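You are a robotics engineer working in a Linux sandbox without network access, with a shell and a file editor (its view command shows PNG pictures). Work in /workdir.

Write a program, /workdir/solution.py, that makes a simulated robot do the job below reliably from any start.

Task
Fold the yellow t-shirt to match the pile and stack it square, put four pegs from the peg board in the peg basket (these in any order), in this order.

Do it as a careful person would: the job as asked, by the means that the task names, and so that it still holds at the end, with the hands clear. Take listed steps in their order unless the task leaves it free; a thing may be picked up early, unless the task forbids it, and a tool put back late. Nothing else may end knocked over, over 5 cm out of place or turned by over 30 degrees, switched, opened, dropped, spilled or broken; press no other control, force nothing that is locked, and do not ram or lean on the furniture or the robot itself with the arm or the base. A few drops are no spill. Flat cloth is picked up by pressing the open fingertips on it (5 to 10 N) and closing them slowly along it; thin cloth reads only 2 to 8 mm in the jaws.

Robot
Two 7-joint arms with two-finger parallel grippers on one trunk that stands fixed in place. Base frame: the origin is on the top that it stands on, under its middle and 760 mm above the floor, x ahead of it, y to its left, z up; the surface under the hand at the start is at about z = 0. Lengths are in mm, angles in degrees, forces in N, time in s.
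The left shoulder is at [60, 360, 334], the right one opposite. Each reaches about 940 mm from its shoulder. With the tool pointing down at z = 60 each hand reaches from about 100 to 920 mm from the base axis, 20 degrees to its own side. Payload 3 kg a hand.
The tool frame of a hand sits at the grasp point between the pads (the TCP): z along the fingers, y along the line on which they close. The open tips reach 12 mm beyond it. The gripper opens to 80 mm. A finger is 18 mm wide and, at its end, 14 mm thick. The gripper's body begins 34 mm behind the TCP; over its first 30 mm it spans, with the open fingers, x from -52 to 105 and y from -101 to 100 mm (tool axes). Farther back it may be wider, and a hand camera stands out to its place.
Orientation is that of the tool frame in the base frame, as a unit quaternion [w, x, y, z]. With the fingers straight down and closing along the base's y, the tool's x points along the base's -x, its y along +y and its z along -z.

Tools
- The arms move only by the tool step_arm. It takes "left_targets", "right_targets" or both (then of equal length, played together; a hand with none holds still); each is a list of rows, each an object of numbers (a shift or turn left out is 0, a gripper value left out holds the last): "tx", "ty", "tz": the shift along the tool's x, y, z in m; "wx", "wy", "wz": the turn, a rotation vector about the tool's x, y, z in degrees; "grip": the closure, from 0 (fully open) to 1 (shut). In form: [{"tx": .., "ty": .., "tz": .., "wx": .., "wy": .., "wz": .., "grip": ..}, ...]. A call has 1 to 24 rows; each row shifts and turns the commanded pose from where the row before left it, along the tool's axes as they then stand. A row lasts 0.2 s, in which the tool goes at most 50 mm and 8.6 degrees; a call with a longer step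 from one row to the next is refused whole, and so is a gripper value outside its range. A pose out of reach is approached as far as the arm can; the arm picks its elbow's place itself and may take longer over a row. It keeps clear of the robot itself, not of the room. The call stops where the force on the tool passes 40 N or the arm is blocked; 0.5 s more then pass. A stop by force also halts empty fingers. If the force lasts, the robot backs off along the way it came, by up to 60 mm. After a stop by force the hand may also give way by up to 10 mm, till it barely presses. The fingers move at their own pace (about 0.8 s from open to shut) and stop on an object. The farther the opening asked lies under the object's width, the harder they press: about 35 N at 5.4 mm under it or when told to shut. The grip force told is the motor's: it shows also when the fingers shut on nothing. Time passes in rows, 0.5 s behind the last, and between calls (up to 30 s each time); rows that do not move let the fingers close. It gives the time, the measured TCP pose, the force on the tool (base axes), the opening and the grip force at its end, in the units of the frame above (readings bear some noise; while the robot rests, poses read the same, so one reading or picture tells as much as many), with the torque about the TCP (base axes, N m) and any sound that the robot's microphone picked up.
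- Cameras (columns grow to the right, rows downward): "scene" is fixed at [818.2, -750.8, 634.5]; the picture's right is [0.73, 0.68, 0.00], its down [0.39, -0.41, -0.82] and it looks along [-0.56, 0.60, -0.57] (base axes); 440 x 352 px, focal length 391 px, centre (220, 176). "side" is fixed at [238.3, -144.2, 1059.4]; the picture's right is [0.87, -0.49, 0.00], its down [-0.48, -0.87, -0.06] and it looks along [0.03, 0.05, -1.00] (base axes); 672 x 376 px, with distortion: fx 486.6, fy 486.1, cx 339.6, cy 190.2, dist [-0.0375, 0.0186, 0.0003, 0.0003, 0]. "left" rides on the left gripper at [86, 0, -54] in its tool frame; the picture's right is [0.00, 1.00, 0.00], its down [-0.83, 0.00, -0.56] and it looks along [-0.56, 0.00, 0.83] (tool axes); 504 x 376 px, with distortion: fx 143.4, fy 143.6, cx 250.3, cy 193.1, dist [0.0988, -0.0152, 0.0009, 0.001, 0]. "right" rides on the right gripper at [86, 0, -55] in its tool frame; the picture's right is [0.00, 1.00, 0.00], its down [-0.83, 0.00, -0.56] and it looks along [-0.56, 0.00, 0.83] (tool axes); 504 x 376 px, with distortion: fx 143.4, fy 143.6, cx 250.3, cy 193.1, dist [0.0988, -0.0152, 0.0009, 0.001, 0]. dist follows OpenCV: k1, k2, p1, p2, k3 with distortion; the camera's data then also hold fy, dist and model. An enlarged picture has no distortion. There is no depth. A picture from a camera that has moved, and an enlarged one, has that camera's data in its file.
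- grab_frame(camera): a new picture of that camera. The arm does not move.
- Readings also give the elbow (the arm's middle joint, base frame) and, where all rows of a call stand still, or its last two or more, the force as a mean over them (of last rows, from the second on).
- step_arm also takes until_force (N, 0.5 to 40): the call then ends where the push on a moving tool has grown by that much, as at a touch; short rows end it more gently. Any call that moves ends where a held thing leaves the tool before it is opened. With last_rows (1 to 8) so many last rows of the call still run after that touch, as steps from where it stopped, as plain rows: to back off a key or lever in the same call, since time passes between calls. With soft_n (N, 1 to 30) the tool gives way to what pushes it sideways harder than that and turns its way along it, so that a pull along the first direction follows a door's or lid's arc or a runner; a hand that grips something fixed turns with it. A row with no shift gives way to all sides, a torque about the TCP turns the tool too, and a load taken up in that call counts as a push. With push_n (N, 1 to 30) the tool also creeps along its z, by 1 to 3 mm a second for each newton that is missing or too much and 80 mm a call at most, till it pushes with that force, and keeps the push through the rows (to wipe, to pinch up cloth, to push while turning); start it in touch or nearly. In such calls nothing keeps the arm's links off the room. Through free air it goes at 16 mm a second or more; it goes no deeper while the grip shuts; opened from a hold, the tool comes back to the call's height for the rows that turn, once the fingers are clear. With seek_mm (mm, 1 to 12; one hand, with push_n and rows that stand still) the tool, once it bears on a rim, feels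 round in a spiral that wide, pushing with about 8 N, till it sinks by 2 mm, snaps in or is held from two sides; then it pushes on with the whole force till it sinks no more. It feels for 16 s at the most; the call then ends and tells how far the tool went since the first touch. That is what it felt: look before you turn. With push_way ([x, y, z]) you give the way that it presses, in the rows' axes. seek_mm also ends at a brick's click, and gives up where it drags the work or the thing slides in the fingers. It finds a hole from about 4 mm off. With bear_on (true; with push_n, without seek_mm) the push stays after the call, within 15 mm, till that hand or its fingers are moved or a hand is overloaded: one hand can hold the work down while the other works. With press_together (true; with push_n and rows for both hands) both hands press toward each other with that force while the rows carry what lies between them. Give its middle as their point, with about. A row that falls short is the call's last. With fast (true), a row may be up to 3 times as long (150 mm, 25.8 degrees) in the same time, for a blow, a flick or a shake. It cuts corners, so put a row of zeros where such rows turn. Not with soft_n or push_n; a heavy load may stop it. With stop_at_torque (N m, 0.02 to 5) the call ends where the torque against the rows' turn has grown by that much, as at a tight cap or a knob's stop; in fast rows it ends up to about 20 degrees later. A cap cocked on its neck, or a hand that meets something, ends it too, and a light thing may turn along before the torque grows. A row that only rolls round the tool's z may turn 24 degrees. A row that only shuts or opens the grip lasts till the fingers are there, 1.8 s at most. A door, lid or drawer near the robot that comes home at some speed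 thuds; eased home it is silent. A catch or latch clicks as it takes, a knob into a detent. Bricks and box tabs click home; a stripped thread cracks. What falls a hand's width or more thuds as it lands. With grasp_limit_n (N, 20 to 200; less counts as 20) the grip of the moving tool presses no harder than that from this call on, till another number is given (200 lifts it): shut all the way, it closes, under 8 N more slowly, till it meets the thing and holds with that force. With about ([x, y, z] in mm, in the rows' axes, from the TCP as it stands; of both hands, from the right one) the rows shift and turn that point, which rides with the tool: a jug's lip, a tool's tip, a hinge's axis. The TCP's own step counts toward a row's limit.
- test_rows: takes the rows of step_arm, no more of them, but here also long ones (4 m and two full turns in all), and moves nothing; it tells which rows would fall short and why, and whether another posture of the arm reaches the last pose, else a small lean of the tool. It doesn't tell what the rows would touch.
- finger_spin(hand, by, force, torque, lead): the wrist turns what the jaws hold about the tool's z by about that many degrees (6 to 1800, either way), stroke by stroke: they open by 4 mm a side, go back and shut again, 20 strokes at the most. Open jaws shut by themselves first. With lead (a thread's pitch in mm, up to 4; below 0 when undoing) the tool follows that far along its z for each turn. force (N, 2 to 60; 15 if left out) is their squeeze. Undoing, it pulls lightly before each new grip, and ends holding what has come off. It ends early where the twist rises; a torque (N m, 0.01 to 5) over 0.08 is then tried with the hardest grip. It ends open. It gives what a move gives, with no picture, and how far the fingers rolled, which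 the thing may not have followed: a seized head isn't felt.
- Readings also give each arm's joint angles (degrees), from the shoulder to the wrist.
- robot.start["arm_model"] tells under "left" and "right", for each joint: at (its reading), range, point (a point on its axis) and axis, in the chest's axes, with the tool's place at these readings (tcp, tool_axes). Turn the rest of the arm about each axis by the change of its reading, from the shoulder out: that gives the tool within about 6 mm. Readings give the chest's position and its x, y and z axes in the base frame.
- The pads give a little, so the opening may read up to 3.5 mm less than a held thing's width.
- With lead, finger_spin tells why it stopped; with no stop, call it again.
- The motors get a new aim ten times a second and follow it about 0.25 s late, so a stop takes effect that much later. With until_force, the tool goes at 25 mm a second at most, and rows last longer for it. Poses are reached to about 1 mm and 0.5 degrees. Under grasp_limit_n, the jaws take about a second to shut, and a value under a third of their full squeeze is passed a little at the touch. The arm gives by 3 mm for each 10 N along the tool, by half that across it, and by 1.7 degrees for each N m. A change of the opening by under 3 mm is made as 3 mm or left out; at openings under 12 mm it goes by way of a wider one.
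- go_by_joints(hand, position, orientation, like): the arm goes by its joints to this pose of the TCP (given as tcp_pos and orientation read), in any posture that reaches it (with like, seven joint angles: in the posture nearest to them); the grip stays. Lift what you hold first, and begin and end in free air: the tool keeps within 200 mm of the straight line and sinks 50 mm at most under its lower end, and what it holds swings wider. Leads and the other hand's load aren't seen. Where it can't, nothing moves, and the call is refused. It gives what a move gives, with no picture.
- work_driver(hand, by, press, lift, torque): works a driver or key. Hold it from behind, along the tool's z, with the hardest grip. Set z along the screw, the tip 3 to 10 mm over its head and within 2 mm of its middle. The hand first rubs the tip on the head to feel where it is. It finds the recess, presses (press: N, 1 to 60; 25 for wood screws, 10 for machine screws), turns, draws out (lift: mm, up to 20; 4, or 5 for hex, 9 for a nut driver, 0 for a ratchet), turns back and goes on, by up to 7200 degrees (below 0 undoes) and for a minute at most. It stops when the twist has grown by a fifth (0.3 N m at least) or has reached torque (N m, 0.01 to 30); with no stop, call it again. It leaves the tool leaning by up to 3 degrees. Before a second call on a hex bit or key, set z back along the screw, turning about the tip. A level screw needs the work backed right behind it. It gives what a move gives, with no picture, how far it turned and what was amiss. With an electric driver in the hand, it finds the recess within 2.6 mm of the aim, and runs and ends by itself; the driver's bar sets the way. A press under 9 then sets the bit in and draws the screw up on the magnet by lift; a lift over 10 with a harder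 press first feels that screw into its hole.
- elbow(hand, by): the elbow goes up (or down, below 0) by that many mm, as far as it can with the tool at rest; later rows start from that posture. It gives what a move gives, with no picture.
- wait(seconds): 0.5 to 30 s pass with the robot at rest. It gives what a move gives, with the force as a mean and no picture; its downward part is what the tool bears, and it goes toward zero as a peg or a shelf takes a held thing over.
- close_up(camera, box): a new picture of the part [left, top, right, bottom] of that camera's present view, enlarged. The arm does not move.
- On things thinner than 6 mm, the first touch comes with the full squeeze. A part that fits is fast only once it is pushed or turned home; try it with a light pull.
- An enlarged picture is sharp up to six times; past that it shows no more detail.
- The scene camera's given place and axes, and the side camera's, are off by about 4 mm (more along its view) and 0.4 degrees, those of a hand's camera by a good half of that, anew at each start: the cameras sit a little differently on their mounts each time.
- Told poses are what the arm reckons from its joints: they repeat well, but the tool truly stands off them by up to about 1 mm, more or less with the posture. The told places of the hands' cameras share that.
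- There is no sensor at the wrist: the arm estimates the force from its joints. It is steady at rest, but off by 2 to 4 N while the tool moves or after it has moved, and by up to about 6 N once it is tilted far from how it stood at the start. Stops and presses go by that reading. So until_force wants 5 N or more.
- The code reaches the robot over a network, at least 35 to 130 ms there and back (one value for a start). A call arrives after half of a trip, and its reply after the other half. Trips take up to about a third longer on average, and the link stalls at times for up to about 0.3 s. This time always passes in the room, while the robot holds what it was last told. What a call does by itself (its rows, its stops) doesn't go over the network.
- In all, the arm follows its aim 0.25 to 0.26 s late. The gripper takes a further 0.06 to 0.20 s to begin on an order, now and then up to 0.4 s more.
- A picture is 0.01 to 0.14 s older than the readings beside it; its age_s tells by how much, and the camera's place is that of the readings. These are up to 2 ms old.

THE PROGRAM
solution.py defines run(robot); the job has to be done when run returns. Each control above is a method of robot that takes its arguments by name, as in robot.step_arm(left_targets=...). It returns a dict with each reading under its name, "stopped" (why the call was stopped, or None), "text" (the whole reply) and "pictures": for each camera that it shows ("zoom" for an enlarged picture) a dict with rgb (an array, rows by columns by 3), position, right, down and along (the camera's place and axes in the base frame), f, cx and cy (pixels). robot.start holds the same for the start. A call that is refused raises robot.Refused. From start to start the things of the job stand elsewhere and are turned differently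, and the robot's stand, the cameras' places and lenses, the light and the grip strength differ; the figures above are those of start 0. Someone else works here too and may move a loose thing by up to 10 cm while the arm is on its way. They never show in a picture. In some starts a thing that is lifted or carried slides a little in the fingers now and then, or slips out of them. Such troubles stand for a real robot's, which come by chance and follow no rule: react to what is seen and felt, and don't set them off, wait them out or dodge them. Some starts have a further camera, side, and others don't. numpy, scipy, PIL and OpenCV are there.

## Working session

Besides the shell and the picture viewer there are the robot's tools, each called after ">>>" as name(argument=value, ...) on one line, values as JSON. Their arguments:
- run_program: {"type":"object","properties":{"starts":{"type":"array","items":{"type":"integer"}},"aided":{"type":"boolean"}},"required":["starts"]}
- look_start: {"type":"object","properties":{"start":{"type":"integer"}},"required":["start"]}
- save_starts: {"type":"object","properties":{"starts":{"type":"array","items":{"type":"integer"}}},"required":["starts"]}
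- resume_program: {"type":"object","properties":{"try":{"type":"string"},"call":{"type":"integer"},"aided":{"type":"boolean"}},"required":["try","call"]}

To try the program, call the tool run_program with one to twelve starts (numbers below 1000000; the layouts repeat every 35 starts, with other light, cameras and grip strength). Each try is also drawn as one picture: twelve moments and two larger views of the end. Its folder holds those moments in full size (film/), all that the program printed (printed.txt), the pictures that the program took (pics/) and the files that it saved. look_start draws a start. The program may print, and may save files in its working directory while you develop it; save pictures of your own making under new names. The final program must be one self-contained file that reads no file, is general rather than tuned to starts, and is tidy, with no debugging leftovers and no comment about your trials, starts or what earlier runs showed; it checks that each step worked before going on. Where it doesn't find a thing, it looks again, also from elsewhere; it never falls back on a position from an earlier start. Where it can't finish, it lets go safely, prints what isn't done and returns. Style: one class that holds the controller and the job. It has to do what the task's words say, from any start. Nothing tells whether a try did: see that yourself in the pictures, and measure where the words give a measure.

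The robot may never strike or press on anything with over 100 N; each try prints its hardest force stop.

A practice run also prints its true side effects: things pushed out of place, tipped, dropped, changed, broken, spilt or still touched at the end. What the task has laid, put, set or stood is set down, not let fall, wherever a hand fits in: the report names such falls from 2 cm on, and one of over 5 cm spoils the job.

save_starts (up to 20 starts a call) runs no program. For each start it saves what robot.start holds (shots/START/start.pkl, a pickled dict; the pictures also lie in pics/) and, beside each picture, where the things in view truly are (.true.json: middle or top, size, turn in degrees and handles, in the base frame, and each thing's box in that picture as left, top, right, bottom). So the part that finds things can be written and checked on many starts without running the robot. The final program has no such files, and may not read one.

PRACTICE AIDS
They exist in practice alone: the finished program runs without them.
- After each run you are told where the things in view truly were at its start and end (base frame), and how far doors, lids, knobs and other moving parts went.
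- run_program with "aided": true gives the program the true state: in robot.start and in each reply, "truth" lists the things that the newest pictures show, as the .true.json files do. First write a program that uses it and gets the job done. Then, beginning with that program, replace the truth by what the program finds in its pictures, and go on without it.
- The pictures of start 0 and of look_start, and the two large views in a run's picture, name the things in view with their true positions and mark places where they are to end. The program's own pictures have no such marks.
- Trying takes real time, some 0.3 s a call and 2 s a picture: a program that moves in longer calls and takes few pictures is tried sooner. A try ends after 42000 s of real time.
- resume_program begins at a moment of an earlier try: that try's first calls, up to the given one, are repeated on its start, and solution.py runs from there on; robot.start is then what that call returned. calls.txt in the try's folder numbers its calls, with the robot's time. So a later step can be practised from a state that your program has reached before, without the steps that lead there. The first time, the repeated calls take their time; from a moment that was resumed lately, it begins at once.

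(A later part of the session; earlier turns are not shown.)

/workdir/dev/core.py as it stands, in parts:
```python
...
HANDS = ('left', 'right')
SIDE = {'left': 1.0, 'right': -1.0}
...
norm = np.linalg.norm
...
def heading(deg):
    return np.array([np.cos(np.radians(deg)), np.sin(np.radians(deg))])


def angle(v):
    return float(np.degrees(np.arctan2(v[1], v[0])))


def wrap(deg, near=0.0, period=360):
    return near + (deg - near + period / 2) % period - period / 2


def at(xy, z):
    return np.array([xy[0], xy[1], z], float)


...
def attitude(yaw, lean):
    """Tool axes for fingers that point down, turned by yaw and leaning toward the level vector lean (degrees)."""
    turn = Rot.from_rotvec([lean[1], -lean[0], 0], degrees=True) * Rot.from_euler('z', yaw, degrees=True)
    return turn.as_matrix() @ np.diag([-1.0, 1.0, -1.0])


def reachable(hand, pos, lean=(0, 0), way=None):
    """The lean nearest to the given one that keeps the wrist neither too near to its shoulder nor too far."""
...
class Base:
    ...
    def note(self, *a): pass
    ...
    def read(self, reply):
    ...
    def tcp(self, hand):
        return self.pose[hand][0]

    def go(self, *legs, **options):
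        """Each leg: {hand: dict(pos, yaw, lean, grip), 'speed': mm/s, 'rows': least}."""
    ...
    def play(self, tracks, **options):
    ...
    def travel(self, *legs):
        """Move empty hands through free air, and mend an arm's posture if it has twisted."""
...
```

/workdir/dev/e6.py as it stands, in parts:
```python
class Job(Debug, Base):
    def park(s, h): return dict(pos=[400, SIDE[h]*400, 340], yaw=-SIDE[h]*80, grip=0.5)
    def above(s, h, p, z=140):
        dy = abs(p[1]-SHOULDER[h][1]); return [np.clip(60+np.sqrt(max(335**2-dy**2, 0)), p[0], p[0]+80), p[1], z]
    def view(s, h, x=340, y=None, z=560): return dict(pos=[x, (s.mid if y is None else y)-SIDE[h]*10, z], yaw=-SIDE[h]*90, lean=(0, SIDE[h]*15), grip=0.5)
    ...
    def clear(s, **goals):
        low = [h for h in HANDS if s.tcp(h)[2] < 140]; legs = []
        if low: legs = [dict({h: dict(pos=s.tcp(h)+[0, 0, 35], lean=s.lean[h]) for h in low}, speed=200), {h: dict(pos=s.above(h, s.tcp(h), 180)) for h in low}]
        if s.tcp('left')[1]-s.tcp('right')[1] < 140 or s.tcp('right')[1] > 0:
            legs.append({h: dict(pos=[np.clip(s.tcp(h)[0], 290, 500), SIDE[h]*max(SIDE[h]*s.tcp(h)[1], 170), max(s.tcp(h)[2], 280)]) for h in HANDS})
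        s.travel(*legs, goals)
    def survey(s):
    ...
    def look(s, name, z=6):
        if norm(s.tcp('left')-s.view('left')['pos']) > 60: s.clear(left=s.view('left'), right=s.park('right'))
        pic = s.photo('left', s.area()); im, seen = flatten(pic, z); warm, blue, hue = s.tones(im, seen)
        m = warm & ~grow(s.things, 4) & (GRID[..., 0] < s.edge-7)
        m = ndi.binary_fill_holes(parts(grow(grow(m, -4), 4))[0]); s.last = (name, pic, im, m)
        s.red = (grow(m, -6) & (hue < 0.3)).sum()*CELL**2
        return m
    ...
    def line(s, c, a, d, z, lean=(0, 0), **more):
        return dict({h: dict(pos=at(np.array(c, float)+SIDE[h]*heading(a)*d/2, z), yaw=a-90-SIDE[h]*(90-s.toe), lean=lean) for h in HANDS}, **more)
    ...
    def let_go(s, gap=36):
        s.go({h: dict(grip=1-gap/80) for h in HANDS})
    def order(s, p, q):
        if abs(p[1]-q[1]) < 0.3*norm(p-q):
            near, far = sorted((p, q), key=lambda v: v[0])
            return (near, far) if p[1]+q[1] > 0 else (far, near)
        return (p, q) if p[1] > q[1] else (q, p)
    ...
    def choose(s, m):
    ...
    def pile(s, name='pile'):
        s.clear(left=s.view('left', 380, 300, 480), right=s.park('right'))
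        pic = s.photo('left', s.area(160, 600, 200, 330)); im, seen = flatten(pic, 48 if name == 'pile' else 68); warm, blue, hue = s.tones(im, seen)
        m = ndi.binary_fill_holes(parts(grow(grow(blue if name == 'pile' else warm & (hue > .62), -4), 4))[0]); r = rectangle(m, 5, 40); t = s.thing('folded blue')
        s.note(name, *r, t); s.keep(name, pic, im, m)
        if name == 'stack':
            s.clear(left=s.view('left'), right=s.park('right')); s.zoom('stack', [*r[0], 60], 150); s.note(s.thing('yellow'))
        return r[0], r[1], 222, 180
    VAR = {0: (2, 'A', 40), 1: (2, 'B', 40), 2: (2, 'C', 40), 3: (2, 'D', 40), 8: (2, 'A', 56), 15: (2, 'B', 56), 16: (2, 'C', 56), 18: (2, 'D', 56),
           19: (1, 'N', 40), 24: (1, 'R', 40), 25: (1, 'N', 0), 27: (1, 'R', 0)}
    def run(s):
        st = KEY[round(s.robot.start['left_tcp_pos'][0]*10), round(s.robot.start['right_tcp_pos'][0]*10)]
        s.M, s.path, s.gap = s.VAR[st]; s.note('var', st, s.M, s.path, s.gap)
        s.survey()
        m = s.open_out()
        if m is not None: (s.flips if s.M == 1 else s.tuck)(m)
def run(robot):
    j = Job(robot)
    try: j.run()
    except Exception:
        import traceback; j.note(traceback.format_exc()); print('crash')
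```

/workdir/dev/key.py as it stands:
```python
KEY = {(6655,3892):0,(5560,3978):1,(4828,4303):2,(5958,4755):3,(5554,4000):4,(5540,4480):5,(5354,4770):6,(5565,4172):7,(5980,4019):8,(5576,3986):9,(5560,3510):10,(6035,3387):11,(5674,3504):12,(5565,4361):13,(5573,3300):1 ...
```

```bash
cd /workdir; python3 - <<'E'
s=open('/workdir/dev/e6.py').read()
s=s[:s.index("    VAR = {0:")]+'''    def rehearse(s):
        C, A, PL, PW = s.pile(); e = heading(A); n = heading(A+90)
        def pose(h, k, z, th): return (at(C+e*(k-110)+n*SIDE[h]*70, z), attitude(A-SIDE[h]*90, -e*th), None)
        def to(k, z, th):
            T = {}
            for h in HANDS:
                q, Q, _ = pose(h, k, z, th); p, R = s.pose[h]; rv = Rot.from_matrix(R.T @ Q).as_rotvec()
                T[h] = [(p+(q-p)*t, R @ Rot.from_rotvec(rv*t).as_matrix(), None) for t in np.linspace(0, 1, 9)[1:]]
            try: s.play(T)
            except Trouble as x: pass
            s.note('PROBE', k, z, th, [round(norm(s.tcp(h)-pose(h, k, z, th)[0])) for h in HANDS], [round(norm(s.lean[h]+e*th)) for h in HANDS], s.reading['left_joint angles'])
        s.toe = 0; s.clear(**s.line((380, 0), 90, 150, 470))
        to(50, 480, 0); to(240, 280, 0)
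        for th, z in ((40, 135), (30, 120), (20, 110), (10, 100)):
            to(120, 190, th*.6); to(12, z, th); to(-13, z, th)
        to(200, 250, 0); s.clear(left=s.view('left'), right=s.park('right'))
    def grips(s, k0):
        m = s.look('c0'); s.ends = None; p, q = s.order(*s.choose(m)); a = wrap(angle(p-q), 90); spots = dict(left=(p, a-180), right=(q, a)); g = .5
        for k in range(3):
            v = (k+k0) % 4; s.note('VARIANT', v)
            s.travel({h: dict(pos=s.above(h, p), yaw=yaw, grip=g) for h, (p, yaw) in spots.items()})
            aims = {h: reachable(h, at(p, 20), (0, 0), heading(yaw)) for h, (p, yaw) in spots.items()}
            down = lambda z, **k: dict({h: dict(pos=at(spots[h][0], z), lean=aims[h]) for h in aims}, **k); shut = {h: dict(grip=1) for h in HANDS}
            try:
                if v == 2: s.go(down(50, speed=250), down(24, speed=100), down(14, speed=30), shut)
                else:
                    s.go(down(50, speed=250), down(22, speed=80))
                    if v == 1: s.play({h: [(*s.pose[h], g)]*5 for h in aims}, push_n=7); s.go(shut)
                    else: s.play({h: [(*s.pose[h], x) for x in (g, g, g, g, 1.0)] for h in aims}, push_n=7, **({'grasp_limit_n': 30} if v == 3 else {}))
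                low = lambda: min(s.reading[h+'_grip_force'] for h in HANDS) < 15
                if low(): s.note('again'); s.go(shut)
                s.go(down(70, speed=150))
                if low(): s.note('.97'); s.go({h: dict(grip=.98) for h in HANDS}, shut)
                if low(): s.note('limit'); s.go(shut, grasp_limit_n=60)
                s.go(down(35, speed=150), {h: dict(grip=g) for h in HANDS}, grasp_limit_n=200)
            except Trouble as x: s.note('TROUBLE', str(x)); s.let_go(40)
    def run(s):
        st = KEY[round(s.robot.start['left_tcp_pos'][0]*10), round(s.robot.start['right_tcp_pos'][0]*10)]
        s.survey(); s.rehearse(); s.grips([0, 9, 24, 26, 31, 16, 4, 21, 30, 23, 2, 15].index(st))
'''+s[s.index("def run(robot)"):]
open('/workdir/dev/e7.py','w').write(s)
E
cat dev/core.py dev/key.py dev/dbg.py dev/e7.py > solution.py; python3 -c "import solution"
```

```text
(no output)
```

>>> run_program(starts=[0,9,24,26,31,16,4,21,30,23,2,15], aided=true)

```text
start 0: the program ran to its end; ended at 86 s after 41 calls; force stops 0; side effects: child tee is still touched; picture: runs/010_start0/film.png
truly, at the start (base frame, mm): yellow t-shirt middle [336.0, 53.0, 30.0], its own corners (two of the hem, then the upper outer ends) [[265.0, 45.0, 2.0], [320.0, 51.0, 1.0], [372.0, -49.0, 1.0], [276.0, 128.0, 1.0]], the middle of its top edge [423.0, 26.0, 4.0], 20% lying open; peg middle [274.0, -243.0, 18.0], turned 88.0 degrees; peg basket top [488.0, -311.0, 5.0], turned 89.0 degrees; peg middle [320.0, -246.0, 18.0], turned 83.0 degrees; peg middle [366.0, -249.0, 18.0], turned 90.0 degrees; peg middle [228.0, -240.0, 18.0], turned 81.0 degrees; peg basket middle [488.0, -311.0, 25.0], turned 89.0 degrees; peg board middle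 [297.0, -245.0, 5.0], turned 86.0 degrees
truly, at the end (base frame, mm): yellow t-shirt middle [329.0, 52.0, 27.0], its own corners (two of the hem, then the upper outer ends) [[261.0, 41.0, 2.0], [330.0, 41.0, 1.0], [418.0, -24.0, 1.0], [239.0, 125.0, 7.0]], the middle of its top edge [410.0, 45.0, 4.0], 21% lying open; peg middle [274.0, -243.0, 18.0], turned 88.0 degrees; peg basket top [488.0, -311.0, 5.0], turned 89.0 degrees; peg middle [320.0, -246.0, 18.0], turned 83.0 degrees; peg middle [366.0, -249.0, 18.0], turned 90.0 degrees; peg middle [228.0, -240.0, 18.0], turned 81.0 degrees; peg board middle [297.0, -245.0, 5.0], turned 86.0 degrees; folded blue t-shirt middle [347.0, 385.0, 41.0], turned 81.0 degrees; linen board middle [347.0, 387.0, 5.0], turned 81.0 degrees; folded white t-shirt middle [347.0, 396.0, 20.0], turned 80.0 degrees; peg basket middle [488.0, -311.0, 25.0], turned 89.0 degrees
truly, parts that move: wooden tea box lid turns from 0 (shut) to 105 (open) degrees: -0 at the start, -0 to -0 on the way, -0 at the end

start 9: the program ran to its end; ended at 72 s after 39 calls; force stops 0; side effects: child tee is still touched; picture: runs/010_start9/film.png
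truly, at the start (base frame, mm): yellow t-shirt middle [328.0, 24.0, 30.0], its own corners (two of the hem, then the upper outer ends) [[312.0, -13.0, 1.0], [309.0, 39.0, 1.0], [308.0, 137.0, 1.0], [387.0, -16.0, 1.0]], the middle of its top edge [314.0, 43.0, 46.0], 20% lying open; peg middle [356.0, -240.0, 18.0], turned 102.0 degrees; peg basket top [491.0, -280.0, 5.0], turned 97.0 degrees; peg middle [311.0, -247.0, 18.0], turned 95.0 degrees; peg middle [254.0, -325.0, 18.0], turned -172.0 degrees; peg middle [265.0, -253.0, 18.0], turned 100.0 degrees; peg basket middle [491.0, -280.0, 25.0], turned 97.0 degrees; peg board middle [288.0, -250.0, 5.0], turned 98.0 degrees
truly, at the end (base frame, mm): yellow t-shirt middle [341.0, 33.0, 23.0], its own corners (two of the hem, then the upper outer ends) [[312.0, -11.0, 2.0], [308.0, 42.0, 1.0], [311.0, 144.0, 1.0], [389.0, 17.0, 11.0]], the middle of its top edge [355.0, 74.0, 29.0], 23% lying open; peg middle [356.0, -240.0, 18.0], turned 102.0 degrees; peg basket top [491.0, -280.0, 5.0], turned 97.0 degrees; peg middle [311.0, -247.0, 18.0], turned 95.0 degrees; peg middle [254.0, -325.0, 18.0], turned -172.0 degrees; peg middle [265.0, -253.0, 18.0], turned 100.0 degrees; folded blue t-shirt middle [320.0, 387.0, 41.0], turned 73.0 degrees; folded white t-shirt middle [321.0, 393.0, 20.0], turned 72.0 degrees; linen board middle [321.0, 390.0, 5.0], turned 72.0 degrees; peg board middle [288.0, -250.0, 5.0], turned 98.0 degrees; peg basket middle [491.0, -280.0, 25.0], turned 97.0 degrees
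truly, parts that move: wooden tea box lid turns from 0 (shut) to 105 (open) degrees: -0 at the start, -0 to -0 on the way, -0 at the end

start 24: the program ran to its end; ended at 77 s after 38 calls; force stops 0; side effects: child tee is still touched; picture: runs/010_start24/film.png
truly, at the start (base frame, mm): yellow t-shirt middle [318.0, -22.0, 30.0], its own corners (two of the hem, then the upper outer ends) [[389.0, -15.0, 2.0], [334.0, -21.0, 1.0], [282.0, 79.0, 1.0], [378.0, -98.0, 1.0]], the middle of its top edge [231.0, 4.0, 4.0], 20% lying open; peg middle [218.0, -322.0, 18.0], turned -72.0 degrees; peg basket top [489.0, -353.0, 5.0], turned 83.0 degrees; peg middle [370.0, -338.0, 18.0], turned 98.0 degrees; peg middle [278.0, -344.0, 18.0], turned 96.0 degrees; peg middle [324.0, -341.0, 18.0], turned 91.0 degrees; peg basket middle [489.0, -353.0, 25.0], turned 83.0 degrees; peg board middle [301.0, -343.0, 5.0], turned 94.0 degrees
truly, at the end (base frame, mm): yellow t-shirt middle [334.0, -17.0, 28.0], its own corners (two of the hem, then the upper outer ends) [[397.0, -8.0, 2.0], [335.0, -12.0, 1.0], [292.0, 103.0, 42.0], [399.0, -95.0, 7.0]], the middle of its top edge [249.0, -7.0, 3.0], 21% lying open; peg middle [218.0, -322.0, 18.0], turned -72.0 degrees; peg basket top [489.0, -353.0, 5.0], turned 83.0 degrees; peg middle [370.0, -338.0, 18.0], turned 98.0 degrees; peg middle [278.0, -344.0, 18.0], turned 96.0 degrees; peg middle [324.0, -341.0, 18.0], turned 91.0 degrees; peg board middle [301.0, -343.0, 5.0], turned 94.0 degrees; folded blue t-shirt middle [369.0, 343.0, 41.0], turned 121.0 degrees; linen board middle [367.0, 345.0, 5.0], turned 120.0 degrees; peg basket middle [489.0, -353.0, 25.0], turned 83.0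 degrees; folded white t-shirt middle [366.0, 350.0, 20.0], turned 120.0 degrees
truly, parts that move: wooden tea box lid turns from 0 (shut) to 105 (open) degrees: -0 at the start, -0 to -0 on the way, -0 at the end

start 26: the program ran to its end; ended at 77 s after 43 calls; force stops 0; side effects: child tee is still touched; picture: runs/010_start26/film.png
truly, at the start (base frame, mm): yellow t-shirt middle [376.0, 56.0, 30.0], its own corners (two of the hem, then the upper outer ends) [[392.0, 93.0, 1.0], [395.0, 41.0, 1.0], [396.0, -57.0, 1.0], [317.0, 96.0, 1.0]], the middle of its top edge [390.0, 37.0, 46.0], 20% lying open; peg middle [322.0, -297.0, 18.0], turned 96.0 degrees; peg basket top [549.0, -271.0, 5.0], turned 87.0 degrees; peg middle [368.0, -294.0, 18.0], turned 91.0 degrees; peg middle [276.0, -300.0, 18.0], turned 89.0 degrees; peg middle [429.0, -259.0, 18.0], turned 108.0 degrees; peg basket middle [549.0, -271.0, 25.0], turned 87.0 degrees; peg board middle [345.0, -296.0, 5.0], turned 94.0 degrees
truly, at the end (base frame, mm): yellow t-shirt middle [367.0, 47.0, 22.0], its own corners (two of the hem, then the upper outer ends) [[395.0, 93.0, 2.0], [398.0, 39.0, 1.0], [403.0, -84.0, 4.0], [315.0, 80.0, 1.0]], the middle of its top edge [356.0, 8.0, 21.0], 23% lying open; peg middle [322.0, -297.0, 18.0], turned 96.0 degrees; peg basket top [549.0, -271.0, 5.0], turned 87.0 degrees; peg middle [368.0, -294.0, 18.0], turned 91.0 degrees; peg middle [276.0, -300.0, 18.0], turned 89.0 degrees; peg middle [429.0, -259.0, 18.0], turned 108.0 degrees; peg board middle [345.0, -296.0, 5.0], turned 94.0 degrees; peg basket middle [549.0, -271.0, 25.0], turned 87.0 degrees; folded blue t-shirt middle [395.0, 399.0, 41.0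], turned 66.0 degrees; linen board middle [396.0, 401.0, 5.0], turned 65.0 degrees; folded white t-shirt middle [398.0, 399.0, 20.0], turned 64.0 degrees
truly, parts that move: wooden tea box lid turns from 0 (shut) to 105 (open) degrees: -0 at the start, -0 to -0 on the way, -0 at the end

start 31: the program ran to its end; ended at 68 s after 37 calls; force stops 0; side effects: child tee is still touched; picture: runs/010_start31/film.png
truly, at the start (base frame, mm): yellow t-shirt middle [328.0, -26.0, 30.0], its own corners (two of the hem, then the upper outer ends) [[312.0, -63.0, 1.0], [309.0, -11.0, 1.0], [308.0, 87.0, 1.0], [387.0, -66.0, 1.0]], the middle of its top edge [314.0, -7.0, 46.0], 20% lying open; peg middle [367.0, -361.0, 18.0], turned 81.0 degrees; peg basket top [496.0, -344.0, 5.0], turned 95.0 degrees; peg middle [323.0, -296.0, 18.0], turned 81.0 degrees; peg middle [277.0, -292.0, 18.0], turned 86.0 degrees; peg middle [231.0, -287.0, 18.0], turned 79.0 degrees; peg basket middle [496.0, -344.0, 25.0], turned 95.0 degrees; peg board middle [300.0, -294.0, 5.0], turned 84.0 degrees
truly, at the end (base frame, mm): yellow t-shirt middle [339.0, -20.0, 23.0], its own corners (two of the hem, then the upper outer ends) [[311.0, -63.0, 2.0], [309.0, -10.0, 1.0], [311.0, 98.0, 1.0], [396.0, -56.0, 1.0]], the middle of its top edge [348.0, 23.0, 25.0], 23% lying open; peg middle [367.0, -361.0, 18.0], turned 81.0 degrees; peg basket top [496.0, -344.0, 5.0], turned 95.0 degrees; peg middle [323.0, -296.0, 18.0], turned 81.0 degrees; peg middle [277.0, -292.0, 18.0], turned 86.0 degrees; peg middle [231.0, -287.0, 18.0], turned 79.0 degrees; peg board middle [300.0, -294.0, 5.0], turned 84.0 degrees; folded blue t-shirt middle [363.0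, 368.0, 41.0], turned 84.0 degrees; linen board middle [363.0, 370.0, 5.0], turned 83.0 degrees; folded white t-shirt middle [362.0, 378.0, 20.0], turned 83.0 degrees; peg basket middle [496.0, -344.0, 25.0], turned 95.0 degrees
truly, parts that move: wooden tea box lid turns from 0 (shut) to 105 (open) degrees: -0 at the start, -0 to -0 on the way, -0 at the end

start 16: the program ran to its end; ended at 77 s after 39 calls; force stops 0; side effects: child tee is still touched; picture: runs/010_start16/film.png
truly, at the start (base frame, mm): yellow t-shirt middle [386.0, -47.0, 30.0], its own corners (two of the hem, then the upper outer ends) [[315.0, -55.0, 2.0], [370.0, -49.0, 1.0], [422.0, -149.0, 1.0], [326.0, 28.0, 1.0]], the middle of its top edge [473.0, -74.0, 4.0], 20% lying open; peg middle [249.0, -383.0, 18.0], turned -41.0 degrees; peg basket top [526.0, -424.0, 5.0], turned 81.0 degrees; peg middle [313.0, -368.0, 18.0], turned 97.0 degrees; peg middle [419.0, -392.0, 18.0], turned 79.0 degrees; peg middle [358.0, -364.0, 18.0], turned 92.0 degrees; peg basket middle [526.0, -424.0, 25.0], turned 81.0 degrees; peg board middle [335.0, -366.0, 5.0], turned 95.0 degrees
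truly, at the end (base frame, mm): yellow t-shirt middle [378.0, -48.0, 28.0], its own corners (two of the hem, then the upper outer ends) [[310.0, -60.0, 2.0], [379.0, -57.0, 1.0], [473.0, -136.0, 4.0], [293.0, 26.0, 7.0]], the middle of its top edge [460.0, -60.0, 3.0], 21% lying open; peg middle [249.0, -383.0, 18.0], turned -41.0 degrees; peg basket top [526.0, -424.0, 5.0], turned 81.0 degrees; peg middle [313.0, -368.0, 18.0], turned 97.0 degrees; peg middle [419.0, -392.0, 18.0], turned 79.0 degrees; peg middle [358.0, -364.0, 18.0], turned 92.0 degrees; folded blue t-shirt middle [364.0, 274.0, 41.0], turned 78.0 degrees; linen board middle [364.0, 277.0, 5.0], turned 78.0 degrees; folded white t-shirt middle [364.0, 284.0, 20.0], turned 77.0 degrees; peg board middle [335.0, -366.0, 5.0], turned 95.0 degrees; peg basket middle [526.0, -424.0, 25.0], turned 81.0 degrees
truly, parts that move: wooden tea box lid turns from 0 (shut) to 105 (open) degrees: -0 at the start, -0 to -0 on the way, -0 at the end

start 4: the program ran to its end; ended at 77 s after 38 calls; force stops 0; side effects: child tee is still touched; picture: runs/010_start4/film.png
truly, at the start (base frame, mm): yellow t-shirt middle [326.0, 6.0, 30.0], its own corners (two of the hem, then the upper outer ends) [[342.0, 43.0, 1.0], [345.0, -9.0, 1.0], [346.0, -107.0, 1.0], [267.0, 46.0, 1.0]], the middle of its top edge [340.0, -13.0, 46.0], 20% lying open; peg middle [271.0, -302.0, 18.0], turned 84.0 degrees; peg basket top [490.0, -370.0, 5.0], turned 84.0 degrees; peg middle [317.0, -309.0, 18.0], turned 79.0 degrees; peg middle [204.0, -263.0, 17.0], turned 175.0 degrees; peg middle [362.0, -316.0, 18.0], turned 86.0 degrees; peg basket middle [490.0, -370.0, 25.0], turned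 84.0 degrees; peg board middle [294.0, -306.0, 5.0], turned 82.0 degrees; folded blue t-shirt middle [370.0, 366.0, 41.0], turned 104.0 degrees; folded white t-shirt middle [366.0, 364.0, 20.0], turned 103.0 degrees
truly, at the end (base frame, mm): yellow t-shirt middle [312.0, -4.0, 21.0], its own corners (two of the hem, then the upper outer ends) [[342.0, 43.0, 2.0], [346.0, -11.0, 1.0], [346.0, -138.0, 25.0], [256.0, 35.0, 1.0]], the middle of its top edge [307.0, -42.0, 19.0], 24% lying open; peg middle [271.0, -302.0, 18.0], turned 84.0 degrees; peg basket top [490.0, -370.0, 5.0], turned 84.0 degrees; peg middle [317.0, -309.0, 18.0], turned 79.0 degrees; peg middle [204.0, -263.0, 17.0], turned 175.0 degrees; peg middle [362.0, -316.0, 18.0], turned 86.0 degrees; peg board middle [294.0, -306.0, 5.0], turned 82.0 degrees; peg basket middle [490.0, -370.0, 25.0], turned 84.0 degrees; folded blue t-shirt middle [370.0, 366.0, 41.0], turned 104.0 degrees; linen board middle [369.0, 368.0, 5.0], turned 103.0 degrees; folded white t-shirt middle [366.0, 364.0, 20.0], turned 103.0 degrees
truly, parts that move: wooden tea box lid turns from 0 (shut) to 105 (open) degrees: -0 at the start, -0 to -0 on the way, -0 at the end

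start 21: the program ran to its end; ended at 67 s after 38 calls; force stops 0; side effects: child tee is still touched; picture: runs/010_start21/film.png
truly, at the start (base frame, mm): yellow t-shirt middle [378.0, 25.0, 30.0], its own corners (two of the hem, then the upper outer ends) [[362.0, -13.0, 1.0], [359.0, 39.0, 1.0], [358.0, 137.0, 1.0], [437.0, -16.0, 1.0]], the middle of its top edge [364.0, 43.0, 46.0], 20% lying open; peg middle [312.0, -292.0, 18.0], turned 84.0 degrees; peg basket top [525.0, -323.0, 5.0], turned 83.0 degrees; peg middle [260.0, -379.0, 8.0], turned -14.0 degrees; peg middle [357.0, -299.0, 18.0], turned 79.0 degrees; peg middle [403.0, -305.0, 18.0], turned 86.0 degrees; peg basket middle [525.0, -323.0, 25.0], turned 83.0 degrees; peg board middle [334.0, -295.0, 5.0], turned 82.0 degrees
truly, at the end (base frame, mm): yellow t-shirt middle [390.0, 32.0, 22.0], its own corners (two of the hem, then the upper outer ends) [[363.0, -12.0, 2.0], [360.0, 40.0, 1.0], [335.0, 172.0, 10.0], [471.0, 6.0, 7.0]], the middle of its top edge [396.0, 77.0, 23.0], 23% lying open; peg middle [312.0, -292.0, 18.0], turned 84.0 degrees; peg basket top [525.0, -323.0, 5.0], turned 83.0 degrees; peg middle [260.0, -379.0, 8.0], turned -14.0 degrees; peg middle [357.0, -299.0, 18.0], turned 79.0 degrees; peg middle [403.0, -305.0, 18.0], turned 86.0 degrees; folded blue t-shirt middle [378.0, 377.0, 41.0], turned 107.0 degrees; linen board middle [377.0, 379.0, 5.0], turned 107.0 degrees; folded white t-shirt middle [374.0, 378.0, 20.0], turned 106.0 degrees; peg basket middle [525.0, -323.0, 25.0], turned 83.0 degrees; peg board middle [334.0, -295.0, 5.0], turned 82.0 degrees

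start 30: the program ran to its end; ended at 75 s after 39 calls; force stops 0; side effects: child tee is still touched; picture: runs/010_start30/film.png
truly, at the start (base frame, mm): yellow t-shirt middle [368.0, -72.0, 30.0], its own corners (two of the hem, then the upper outer ends) [[439.0, -65.0, 2.0], [384.0, -71.0, 1.0], [332.0, 29.0, 1.0], [428.0, -148.0, 1.0]], the middle of its top edge [281.0, -46.0, 4.0], 20% lying open; peg middle [316.0, -354.0, 18.0], turned 106.0 degrees; peg basket top [537.0, -424.0, 5.0], turned 93.0 degrees; peg middle [361.0, -342.0, 18.0], turned 101.0 degrees; peg middle [406.0, -331.0, 18.0], turned 108.0 degrees; peg middle [272.0, -365.0, 18.0], turned 99.0 degrees; peg basket middle [537.0, -424.0, 25.0], turned 93.0 degrees; peg board middle [339.0, -348.0, 5.0], turned 104.0 degrees; folded blue t-shirt middle [428.0, 273.0, 41.0], turned 120.0 degrees; folded white t-shirt middle [425.0, 280.0, 20.0], turned 119.0 degrees; linen board middle [427.0, 275.0, 5.0], turned 119.0 degrees
truly, at the end (base frame, mm): yellow t-shirt middle [375.0, -69.0, 27.0], its own corners (two of the hem, then the upper outer ends) [[444.0, -59.0, 2.0], [373.0, -59.0, 1.0], [304.0, 9.0, 1.0], [447.0, -139.0, 1.0]], the middle of its top edge [288.0, -64.0, 2.0], 21% lying open; peg middle [316.0, -354.0, 18.0], turned 106.0 degrees; peg basket top [537.0, -424.0, 5.0], turned 93.0 degrees; peg middle [361.0, -342.0, 18.0], turned 101.0 degrees; peg middle [406.0, -331.0, 18.0], turned 108.0 degrees; peg middle [272.0, -365.0, 18.0], turned 99.0 degrees; peg board middle [339.0, -348.0, 5.0], turned 104.0 degrees; folded blue t-shirt middle [428.0, 273.0, 41.0], turned 120.0 degrees; peg basket middle [537.0, -424.0, 25.0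], turned 93.0 degrees; linen board middle [427.0, 275.0, 5.0], turned 119.0 degrees; folded white t-shirt middle [425.0, 280.0, 20.0], turned 119.0 degrees
truly, parts that move: wooden tea box lid turns from 0 (shut) to 105 (open) degrees: -0 at the start, -0 to -0 on the way, -0 at the end

start 23: the program ran to its end; ended at 75 s after 37 calls; force stops 0; side effects: child tee is still touched; picture: runs/010_start23/film.png
truly, at the start (base frame, mm): yellow t-shirt middle [378.0, -76.0, 30.0], its own corners (two of the hem, then the upper outer ends) [[362.0, -113.0, 1.0], [359.0, -61.0, 1.0], [358.0, 37.0, 1.0], [437.0, -116.0, 1.0]], the middle of its top edge [364.0, -57.0, 46.0], 20% lying open; peg middle [316.0, -394.0, 18.0], turned 78.0 degrees; peg basket top [544.0, -414.0, 5.0], turned 94.0 degrees; peg middle [283.0, -373.0, 18.0], turned -105.0 degrees; peg middle [414.0, -371.0, 18.0], turned 65.0 degrees; peg middle [360.0, -405.0, 18.0], turned 73.0 degrees; peg board middle [338.0, -400.0, 5.0], turned 76.0 degrees; peg basket middle [544.0, -414.0, 25.0], turned 94.0 degrees
truly, at the end (base frame, mm): yellow t-shirt middle [391.0, -72.0, 23.0], its own corners (two of the hem, then the upper outer ends) [[360.0, -113.0, 2.0], [358.0, -60.0, 1.0], [362.0, 46.0, 1.0], [453.0, -95.0, 1.0]], the middle of its top edge [402.0, -35.0, 28.0], 23% lying open; peg middle [316.0, -394.0, 18.0], turned 78.0 degrees; peg basket top [544.0, -414.0, 5.0], turned 94.0 degrees; peg middle [283.0, -373.0, 18.0], turned -105.0 degrees; peg middle [414.0, -371.0, 18.0], turned 65.0 degrees; peg middle [360.0, -405.0, 18.0], turned 73.0 degrees; folded blue t-shirt middle [381.0, 342.0, 41.0], turned 92.0 degrees; linen board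 middle [381.0, 345.0, 5.0], turned 92.0 degrees; folded white t-shirt middle [377.0, 346.0, 20.0], turned 91.0 degrees; peg basket middle [544.0, -414.0, 25.0], turned 94.0 degrees; peg board middle [338.0, -400.0, 5.0], turned 76.0 degrees
truly, parts that move: wooden tea box lid turns from 0 (shut) to 105 (open) degrees: -0 at the start, -0 to -0 on the way, -0 at the end

start 2: the program ran to its end; ended at 84 s after 42 calls; force stops 0; side effects: child tee is still touched; picture: runs/010_start2/film.png
truly, at the start (base frame, mm): yellow t-shirt middle [386.0, -47.0, 30.0], its own corners (two of the hem, then the upper outer ends) [[315.0, -55.0, 2.0], [370.0, -49.0, 1.0], [422.0, -149.0, 1.0], [326.0, 28.0, 1.0]], the middle of its top edge [473.0, -74.0, 4.0], 20% lying open; peg middle [248.0, -344.0, 16.0], turned -82.0 degrees; peg basket top [553.0, -372.0, 5.0], turned 89.0 degrees; peg middle [314.0, -383.0, 18.0], turned 56.0 degrees; peg middle [322.0, -506.0, 8.0], turned 147.0 degrees; peg middle [351.0, -410.0, 18.0], turned 51.0 degrees; peg board middle [332.0, -396.0, 5.0], turned 54.0 degrees; peg basket middle [553.0, -372.0, 25.0], turned 89.0 degrees
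truly, at the end (base frame, mm): yellow t-shirt middle [381.0, -49.0, 27.0], its own corners (two of the hem, then the upper outer ends) [[311.0, -59.0, 2.0], [383.0, -59.0, 1.0], [472.0, -134.0, 6.0], [299.0, 15.0, 7.0]], the middle of its top edge [462.0, -60.0, 5.0], 20% lying open; peg middle [248.0, -344.0, 16.0], turned -82.0 degrees; peg basket top [553.0, -372.0, 5.0], turned 89.0 degrees; peg middle [314.0, -383.0, 18.0], turned 56.0 degrees; peg middle [322.0, -506.0, 8.0], turned 147.0 degrees; peg middle [351.0, -410.0, 18.0], turned 51.0 degrees; peg basket middle [553.0, -372.0, 25.0], turned 89.0 degrees; peg board middle [332.0, -396.0, 5.0], turned 54.0 degrees; folded blue t-shirt middle [391.0, 307.0, 41.0], turned 89.0 degrees; linen board middle [391.0, 310.0, 5.0], turned 88.0 degrees; folded white t-shirt middle [389.0, 314.0, 20.0], turned 87.0 degrees
truly, parts that move: wooden tea box lid turns from 0 (shut) to 105 (open) degrees: -0 at the start, -0 to -0 on the way, -0 at the end

start 15: the program ran to its end; ended at 103 s after 46 calls; force stops 0; side effects: child tee is still touched; picture: runs/010_start15/film.png
truly, at the start (base frame, mm): yellow t-shirt middle [368.0, -22.0, 30.0], its own corners (two of the hem, then the upper outer ends) [[439.0, -15.0, 2.0], [384.0, -21.0, 1.0], [332.0, 79.0, 1.0], [428.0, -98.0, 1.0]], the middle of its top edge [281.0, 4.0, 4.0], 20% lying open; peg middle [381.0, -391.0, 18.0], turned 0.0 degrees; peg basket top [533.0, -360.0, 5.0], turned 89.0 degrees; peg middle [278.0, -372.0, 18.0], turned -99.0 degrees; peg middle [366.0, -325.0, 18.0], turned 87.0 degrees; peg middle [320.0, -324.0, 18.0], turned 92.0 degrees; peg basket middle [533.0, -360.0, 25.0], turned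 89.0 degrees; peg board middle [343.0, -325.0, 5.0], turned 90.0 degrees
truly, at the end (base frame, mm): yellow t-shirt middle [374.0, -21.0, 27.0], its own corners (two of the hem, then the upper outer ends) [[445.0, -10.0, 2.0], [373.0, -12.0, 1.0], [287.0, 77.0, 1.0], [453.0, -92.0, 7.0]], the middle of its top edge [291.0, -13.0, 5.0], 21% lying open; peg middle [381.0, -391.0, 18.0], turned 0.0 degrees; peg basket top [533.0, -360.0, 5.0], turned 89.0 degrees; peg middle [278.0, -372.0, 18.0], turned -99.0 degrees; peg middle [366.0, -325.0, 18.0], turned 87.0 degrees; peg middle [320.0, -324.0, 18.0], turned 92.0 degrees; peg board middle [343.0, -325.0, 5.0], turned 90.0 degrees; peg basket middle [533.0, -360.0, 25.0], turned 89.0 degrees; folded blue t-shirt middle [426.0, 332.0, 41.0], turned 73.0 degrees; linen board middle [426.0, 335.0, 5.0], turned 72.0 degrees; folded white t-shirt middle [427.0, 338.0, 20.0], turned 71.0 degrees
truly, parts that move: wooden tea box lid turns from 0 (shut) to 105 (open) degrees: -0 at the start, -0 to -0 on the way, -0 at the end
```

```bash
cd /workdir; python3 - <<'E'
import re
for s in [0, 9, 24, 26, 31, 16, 4, 21, 30, 23, 2, 15]:
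    L=open(f'runs/010_start{s}/log.txt').read().split('\n')
    print(s,[l.split('pile')[1][:24] for l in L if l.startswith('    pile')], ' '.join(re.sub(r'\s','',m.group(1)+':'+m.group(2)) for l in L for m in [re.search(r'PROBE (\S+) \S+ \S+ (\[.*?\] \[.*?\])',l)] if m and m.group(1)!='120'))
for s in [0, 9, 24, 26, 31, 16, 4, 21, 30, 23, 2, 15]:
    L=open(f'runs/010_start{s}/log.txt').read().split('\n'); out=''; on=False; prev=0
    for l in L:
        if 'VARIANT' in l: on=True; out+='\n   V'+l.split()[-1]
        elif on and l.startswith('['):
            t=float(l.split('|')[1].split(']')[0]); hs=re.findall(r'([LR]) \S+ \S+ (\S+) \(.*?\) F \S+ \S+ (\S+) w(\S+) g(\S+)',l)
            if min(float(h[3]) for h in hs)<30: out+=' %.1f:'%(t-prev)+','.join(f'F{F}w{w}g{g}' for h,z,F,w,g in sorted(hs))
            prev=t
        elif on and l.strip(): out+=' '+l.strip()[:20]
    print(s,out)
E
grep -h '^ *\[' runs/010_start9/log.txt | grep -v '^\[' | cut -c1-300 | head -5
```

```text
0 [' [353.4, 380.4] -8.0 203'] 50:[2,1][0,0] 240:[1,2][0,0] 12:[0,1][0,0] -13:[1,1][0,0] 12:[0,0][0,1] -13:[1,1][0,0] 12:[1,1][0,0] -13:[7,4][0,0] 12:[35,17][1,1] -13:[57,35][1,1] 200:[1,2][0,0]
9 [' [322.3, 380.5] -16.0 20'] 50:[2,3][0,1] 240:[1,1][0,0] 12:[1,1][0,0] -13:[10,13][0,0] 12:[2,1][0,0] -13:[10,15][1,0] 12:[4,0][1,0] -13:[28,25][1,0] 12:[59,52][2,2] -13:[80,64][2,2] 200:[1,1][0,0]
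24 [' [371.3, 346.9] 30.5 201'] 50:[2,2][0,0] 240:[137,144][0,0] 12:[0,2][0,0] -13:[1,2][0,0] 12:[1,1][0,0] -13:[13,10][0,0] 12:[39,33][3,2] -13:[61,48][2,2] 12:[86,71][3,2] -13:[106,79][3,2] 200:[1,23][0,1]
26 [' [400.0, 394.2] -24.0 20'] 50:[3,49][1,0] 240:[2,1][0,0] 12:[1,1][0,0] -13:[1,1][0,0] 12:[1,1][0,0] -13:[1,0][0,0] 12:[1,1][0,0] -13:[1,1][0,0] 12:[1,1][0,0] -13:[7,6][0,0] 200:[1,0][0,0]
31 [' [366.5, 365.6] -5.5 202'] 50:[2,3][0,0] 240:[1,1][0,0] 12:[1,0][0,0] -13:[1,0][0,0] 12:[1,0][0,0] -13:[1,0][0,0] 12:[1,2][0,0] -13:[1,1][0,0] 12:[34,17][1,1] -13:[55,35][1,1] 200:[1,1][0,0]
16 [' [366.7, 273.8] -11.5 20'] 50:[2,1][0,0] 240:[2,2][0,0] 12:[1,1][0,0] -13:[1,1][0,0] 12:[1,1][0,0] -13:[1,1][0,0] 12:[1,1][0,0] -13:[6,2][0,0] 12:[41,35][2,1] -13:[63,50][2,1] 200:[1,2][0,0]
4 [' [372.1, 365.2] 14.5 200'] 50:[2,1][0,0] 240:[104,123][0,0] 12:[1,0][0,0] -13:[1,0][0,0] 12:[0,1][0,0] -13:[0,1][0,0] 12:[1,1][0,0] -13:[25,22][0,0] 12:[54,35][2,1] -13:[75,50][2,1] 200:[1,1][0,0]
21 [' [384.8, 377.5] 18.0 203'] 50:[3,4][1,0] 240:[205,232][1,1] 12:[1,1][0,0] -13:[1,1][0,0] 12:[1,1][0,0] -13:[1,1][0,0] 12:[1,0][0,1] -13:[14,10][0,0] 12:[42,35][2,1] -13:[63,49][2,1] 200:[25,43][2,2]
30 [' [433.9, 274.5] 29.0 202'] 50:[2,1][0,0] 240:[34,69][0,0] 12:[1,1][0,0] -13:[1,0][0,0] 12:[0,1][0,0] -13:[1,1][0,0] 12:[1,1][0,0] -13:[1,0][0,0] 12:[1,0][1,0] -13:[18,12][0,0] 200:[1,1][0,0]
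23 [' [385.3, 341.8] 2.5 203.'] 50:[2,2][0,0] 240:[3,1][0,0] 12:[1,1][0,0] -13:[1,0][0,0] 12:[1,1][0,0] -13:[0,1][0,0] 12:[1,0][0,0] -13:[1,1][0,0] 12:[26,18][1,1] -13:[48,35][1,1] 200:[1,1][1,0]
2 [' [398.0, 306.4] -0.5 200'] 50:[1,1][0,0] 240:[1,1][1,0] 12:[1,1][0,0] -13:[2,1][0,0] 12:[1,1][0,0] -13:[1,1][0,0] 12:[1,1][0,0] -13:[0,0][0,0] 12:[5,1][0,0] -13:[29,22][0,0] 200:[1,1][0,0]
15 [' [429.8, 332.3] -17.0 20'] 50:[1,1][0,0] 240:[1,1][0,0] 12:[1,1][0,0] -13:[0,1][0,0] 12:[1,1][0,0] -13:[1,1][0,0] 12:[1,1][0,0] -13:[1,1][0,0] 12:[1,1][1,1] -13:[1,1][0,0] 200:[2,2][0,0]
0 
   V0 6.3:F7w5.2g35,F6w3.8g9 again 0.8:F7w5.2g35,F6w3.8g9 1.0:F0w5.2g35,F1w3.8g8 .97 1.4:F1w5.2g35,F1w3.1g35
   V1 5.6:F3w7.0g24,F7w4.2g10 again 0.7:F3w7.0g24,F7w4.2g10 1.1:F-0w7.0g24,F-0w4.2g9 .97 0.9:F-0w7.0g24,F-0w3.5g35
   V2 7.2:F4w7.7g25,F1w5.9g15 1.1:F1w7.7g25,F1w5.9g16
9 
   V1 5.6:F6w6.3g11,F3w6.3g13 again 0.8:F6w6.3g11,F3w6.3g14 1.7:F-1w6.0g10,F-1w6.0g12 .97 2.4:F-0w5.4g21,F-1w5.7g21
   V2 3.7:F4w5.4g21,F14w9.3g21 1.1:F-1w5.4g21,F-1w9.0g20
   V3 2.8:F5w5.1g21,F7w9.9g20 1.2:F-3w4.8g21,F-0w9.6g20
24 
   V2 3.4:F9w3.2g30,F3w6.4g17 1.1:F-1w3.2g30,F-2w6.4g17
   V3 6.4:F7w4.3g9,F7w7.1g18 again 0.8:F7w4.3g9,F7w7.1g20 1.0:F-1w4.3g9,F-2w6.9g17 .97 1.0:F-2w3.6g30,F-2w6.9g18
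   V0 2.6:F7w3.5g30,F6w7.6g20 1.0:F-2w3.5g30,F-1w7.6g19
26 
   V3 2.8:F11w6.6g14,F6w4.5g20 again 0.8:F8w6.3g14,F6w4.5g20 1.0:F-1w6.3g13,F-2w4.5g20 .97 1.3:F-1w6.3g13,F-0w4.5g21 limit 0.8:F-1w6.3g14,F-0w4.5g20
   V0 6.4:F7w7.8g12,F7w6.3g9 again 0.8:F7w7.8g11,F7w6.3g9 1.0:F-2w7.2g10,F-2w6.0g9 .97 1.0:F-2w6.9g16,F-2w5.4g18
   V1 1.2:F6w7.5g20,F6w5.1g20 1.0:F-2w7.2g20,F0w4.8g21
31 
   V0 2.9:F6w5.3g23,F11w4.2g37 1.0:F0w5.0g24,F-1w4.2g37
   V1 2.2:F3w5.0g37,F2w6.2g29 1.1:F-0w5.0g37,F-2w5.9g29
   V2 3.9:F6w4.5g37,F14w7.6g23 1.2:F-1w4.5g37,F-1w7.3g22
16 
   V1 5.6:F5w4.9g44,F6w4.2g13 again 0.8:F5w4.9g44,F6w4.2g13 0.9:F0w4.8g44,F0w4.2g12 .97 1.1:F0w4.8g44,F1w3.4g44
   V2 3.7:F5w7.8g25,F3w3.4g45 1.0:F-2w7.8g25,F1w3.4g44
   V3 3.2:F9w6.8g26,F7w4.2g28 1.1:F-1w6.8g26,F-0w4.2g28
4 
   V2 7.2:F6w4.5g11,F13w2.6g40 again 0.7:F6w4.5g11,F13w2.6g40 1.7:F-2w4.4g10,F1w2.6g40 .97 1.3:F-2w3.7g40,F1w2.6g40
   V3 3.1:F4w6.4g35,F6w5.4g30 1.0:F-2w6.3g35,F-1w5.4g30
   V0 2.7:F7w7.7g29,F4w6.3g23 1.2:F0w7.5g29,F-0w6.3g24
21 
   V3 2.8:F6w2.6g27,F6w3.5g37 1.8:F-1w2.3g28,F-3w3.5g38
   V0 2.6:F6w6.4g20,F6w4.9g36 1.0:F-0w6.1g20,F-1w4.9g37
   V1 2.2:F3w4.6g37,F4w7.8g22 1.0:F-1w4.6g37,F-3w7.8g21
30 
   V0 6.3:F7w4.3g14,F7w4.2g42 again 0.8:F7w4.3g15,F7w4.2g42 1.0:F0w4.3g14,F-0w4.2g42 .97 1.1:F0w3.6g42,F-1w4.2g42
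   V1 2.8:F5w3.9g42,F7w6.5g24 0.9:F-1w3.8g42,F-1w6.4g23
   V2 3.4:F3w3.8g42,F6w5.2g26 1.1:F0w3.8g42,F-0w5.1g26
23 
   V1 2.2:F3w4.3g43,F2w3.9g43 1.0:F-2w4.3g43,F-2w3.9g43
   V2 7.2:F1w4.6g43,F11w6.4g22 1.0:F0w4.6g43,F-0w6.2g22
   V3 3.2:F10w4.0g27,F5w7.2g33 0.9:F-2w4.0g27,F-1w7.2g32
2 
   V2 7.2:F8w7.2g15,F1w3.6g8 again 0.7:F8w7.2g15,F1w3.6g8 1.0:F-2w7.2g15,F-0w3.6g8 .97 5.8:F-1w6.8g23,F0w3.6g8 limit 0.7:F-1w6.8g22,F-0w3.6g8
   V3 6.3:F7w7.2g22,F7w4.3g9 again 0.8:F7w7.2g22,F7w4.3g9 1.0:F-1w7.2g21,F0w4.3g8 .97 5.7:F-2w7.2g21,F0w4.3g9 limit 0.8:F-2w7.2g21,F1w4.3g9
   V0 2.7:F7w8.6g19,F7w4.4g26 1.0:F0w8.5g18,F-0w4.4g26
15 
   V3 6.4:F7w4.2g8,F7w6.1g10 again 0.8:F7w4.2g8,F7w6.1g10 1.5:F1w4.2g8,F-1w5.2g23 .97 1.6:F-0w3.6g23,F-2w5.2g23
   V0 6.4:F7w3.8g23,F7w7.2g11 again 0.8:F7w3.8g23,F7w7.2g12 1.8:F-1w3.8g23,F-0w6.8g10 .97 10.6:F-1w3.8g23,F-0w6.8g10 limit 0.8:F-1w3.8g23,F-0w6.8g10
   V1 1.6:F1w5.8g14,F6w7.9g20 again 0.8:F1w5.8g14,F6w7.9g19 1.0:F-1w5.8g14,F-2w7.8g19 .97 0.9:F-1w5.8g14,F-2w7.8g20 limit 0.8:F-1w5.8g14,F-2w7.8g19
```

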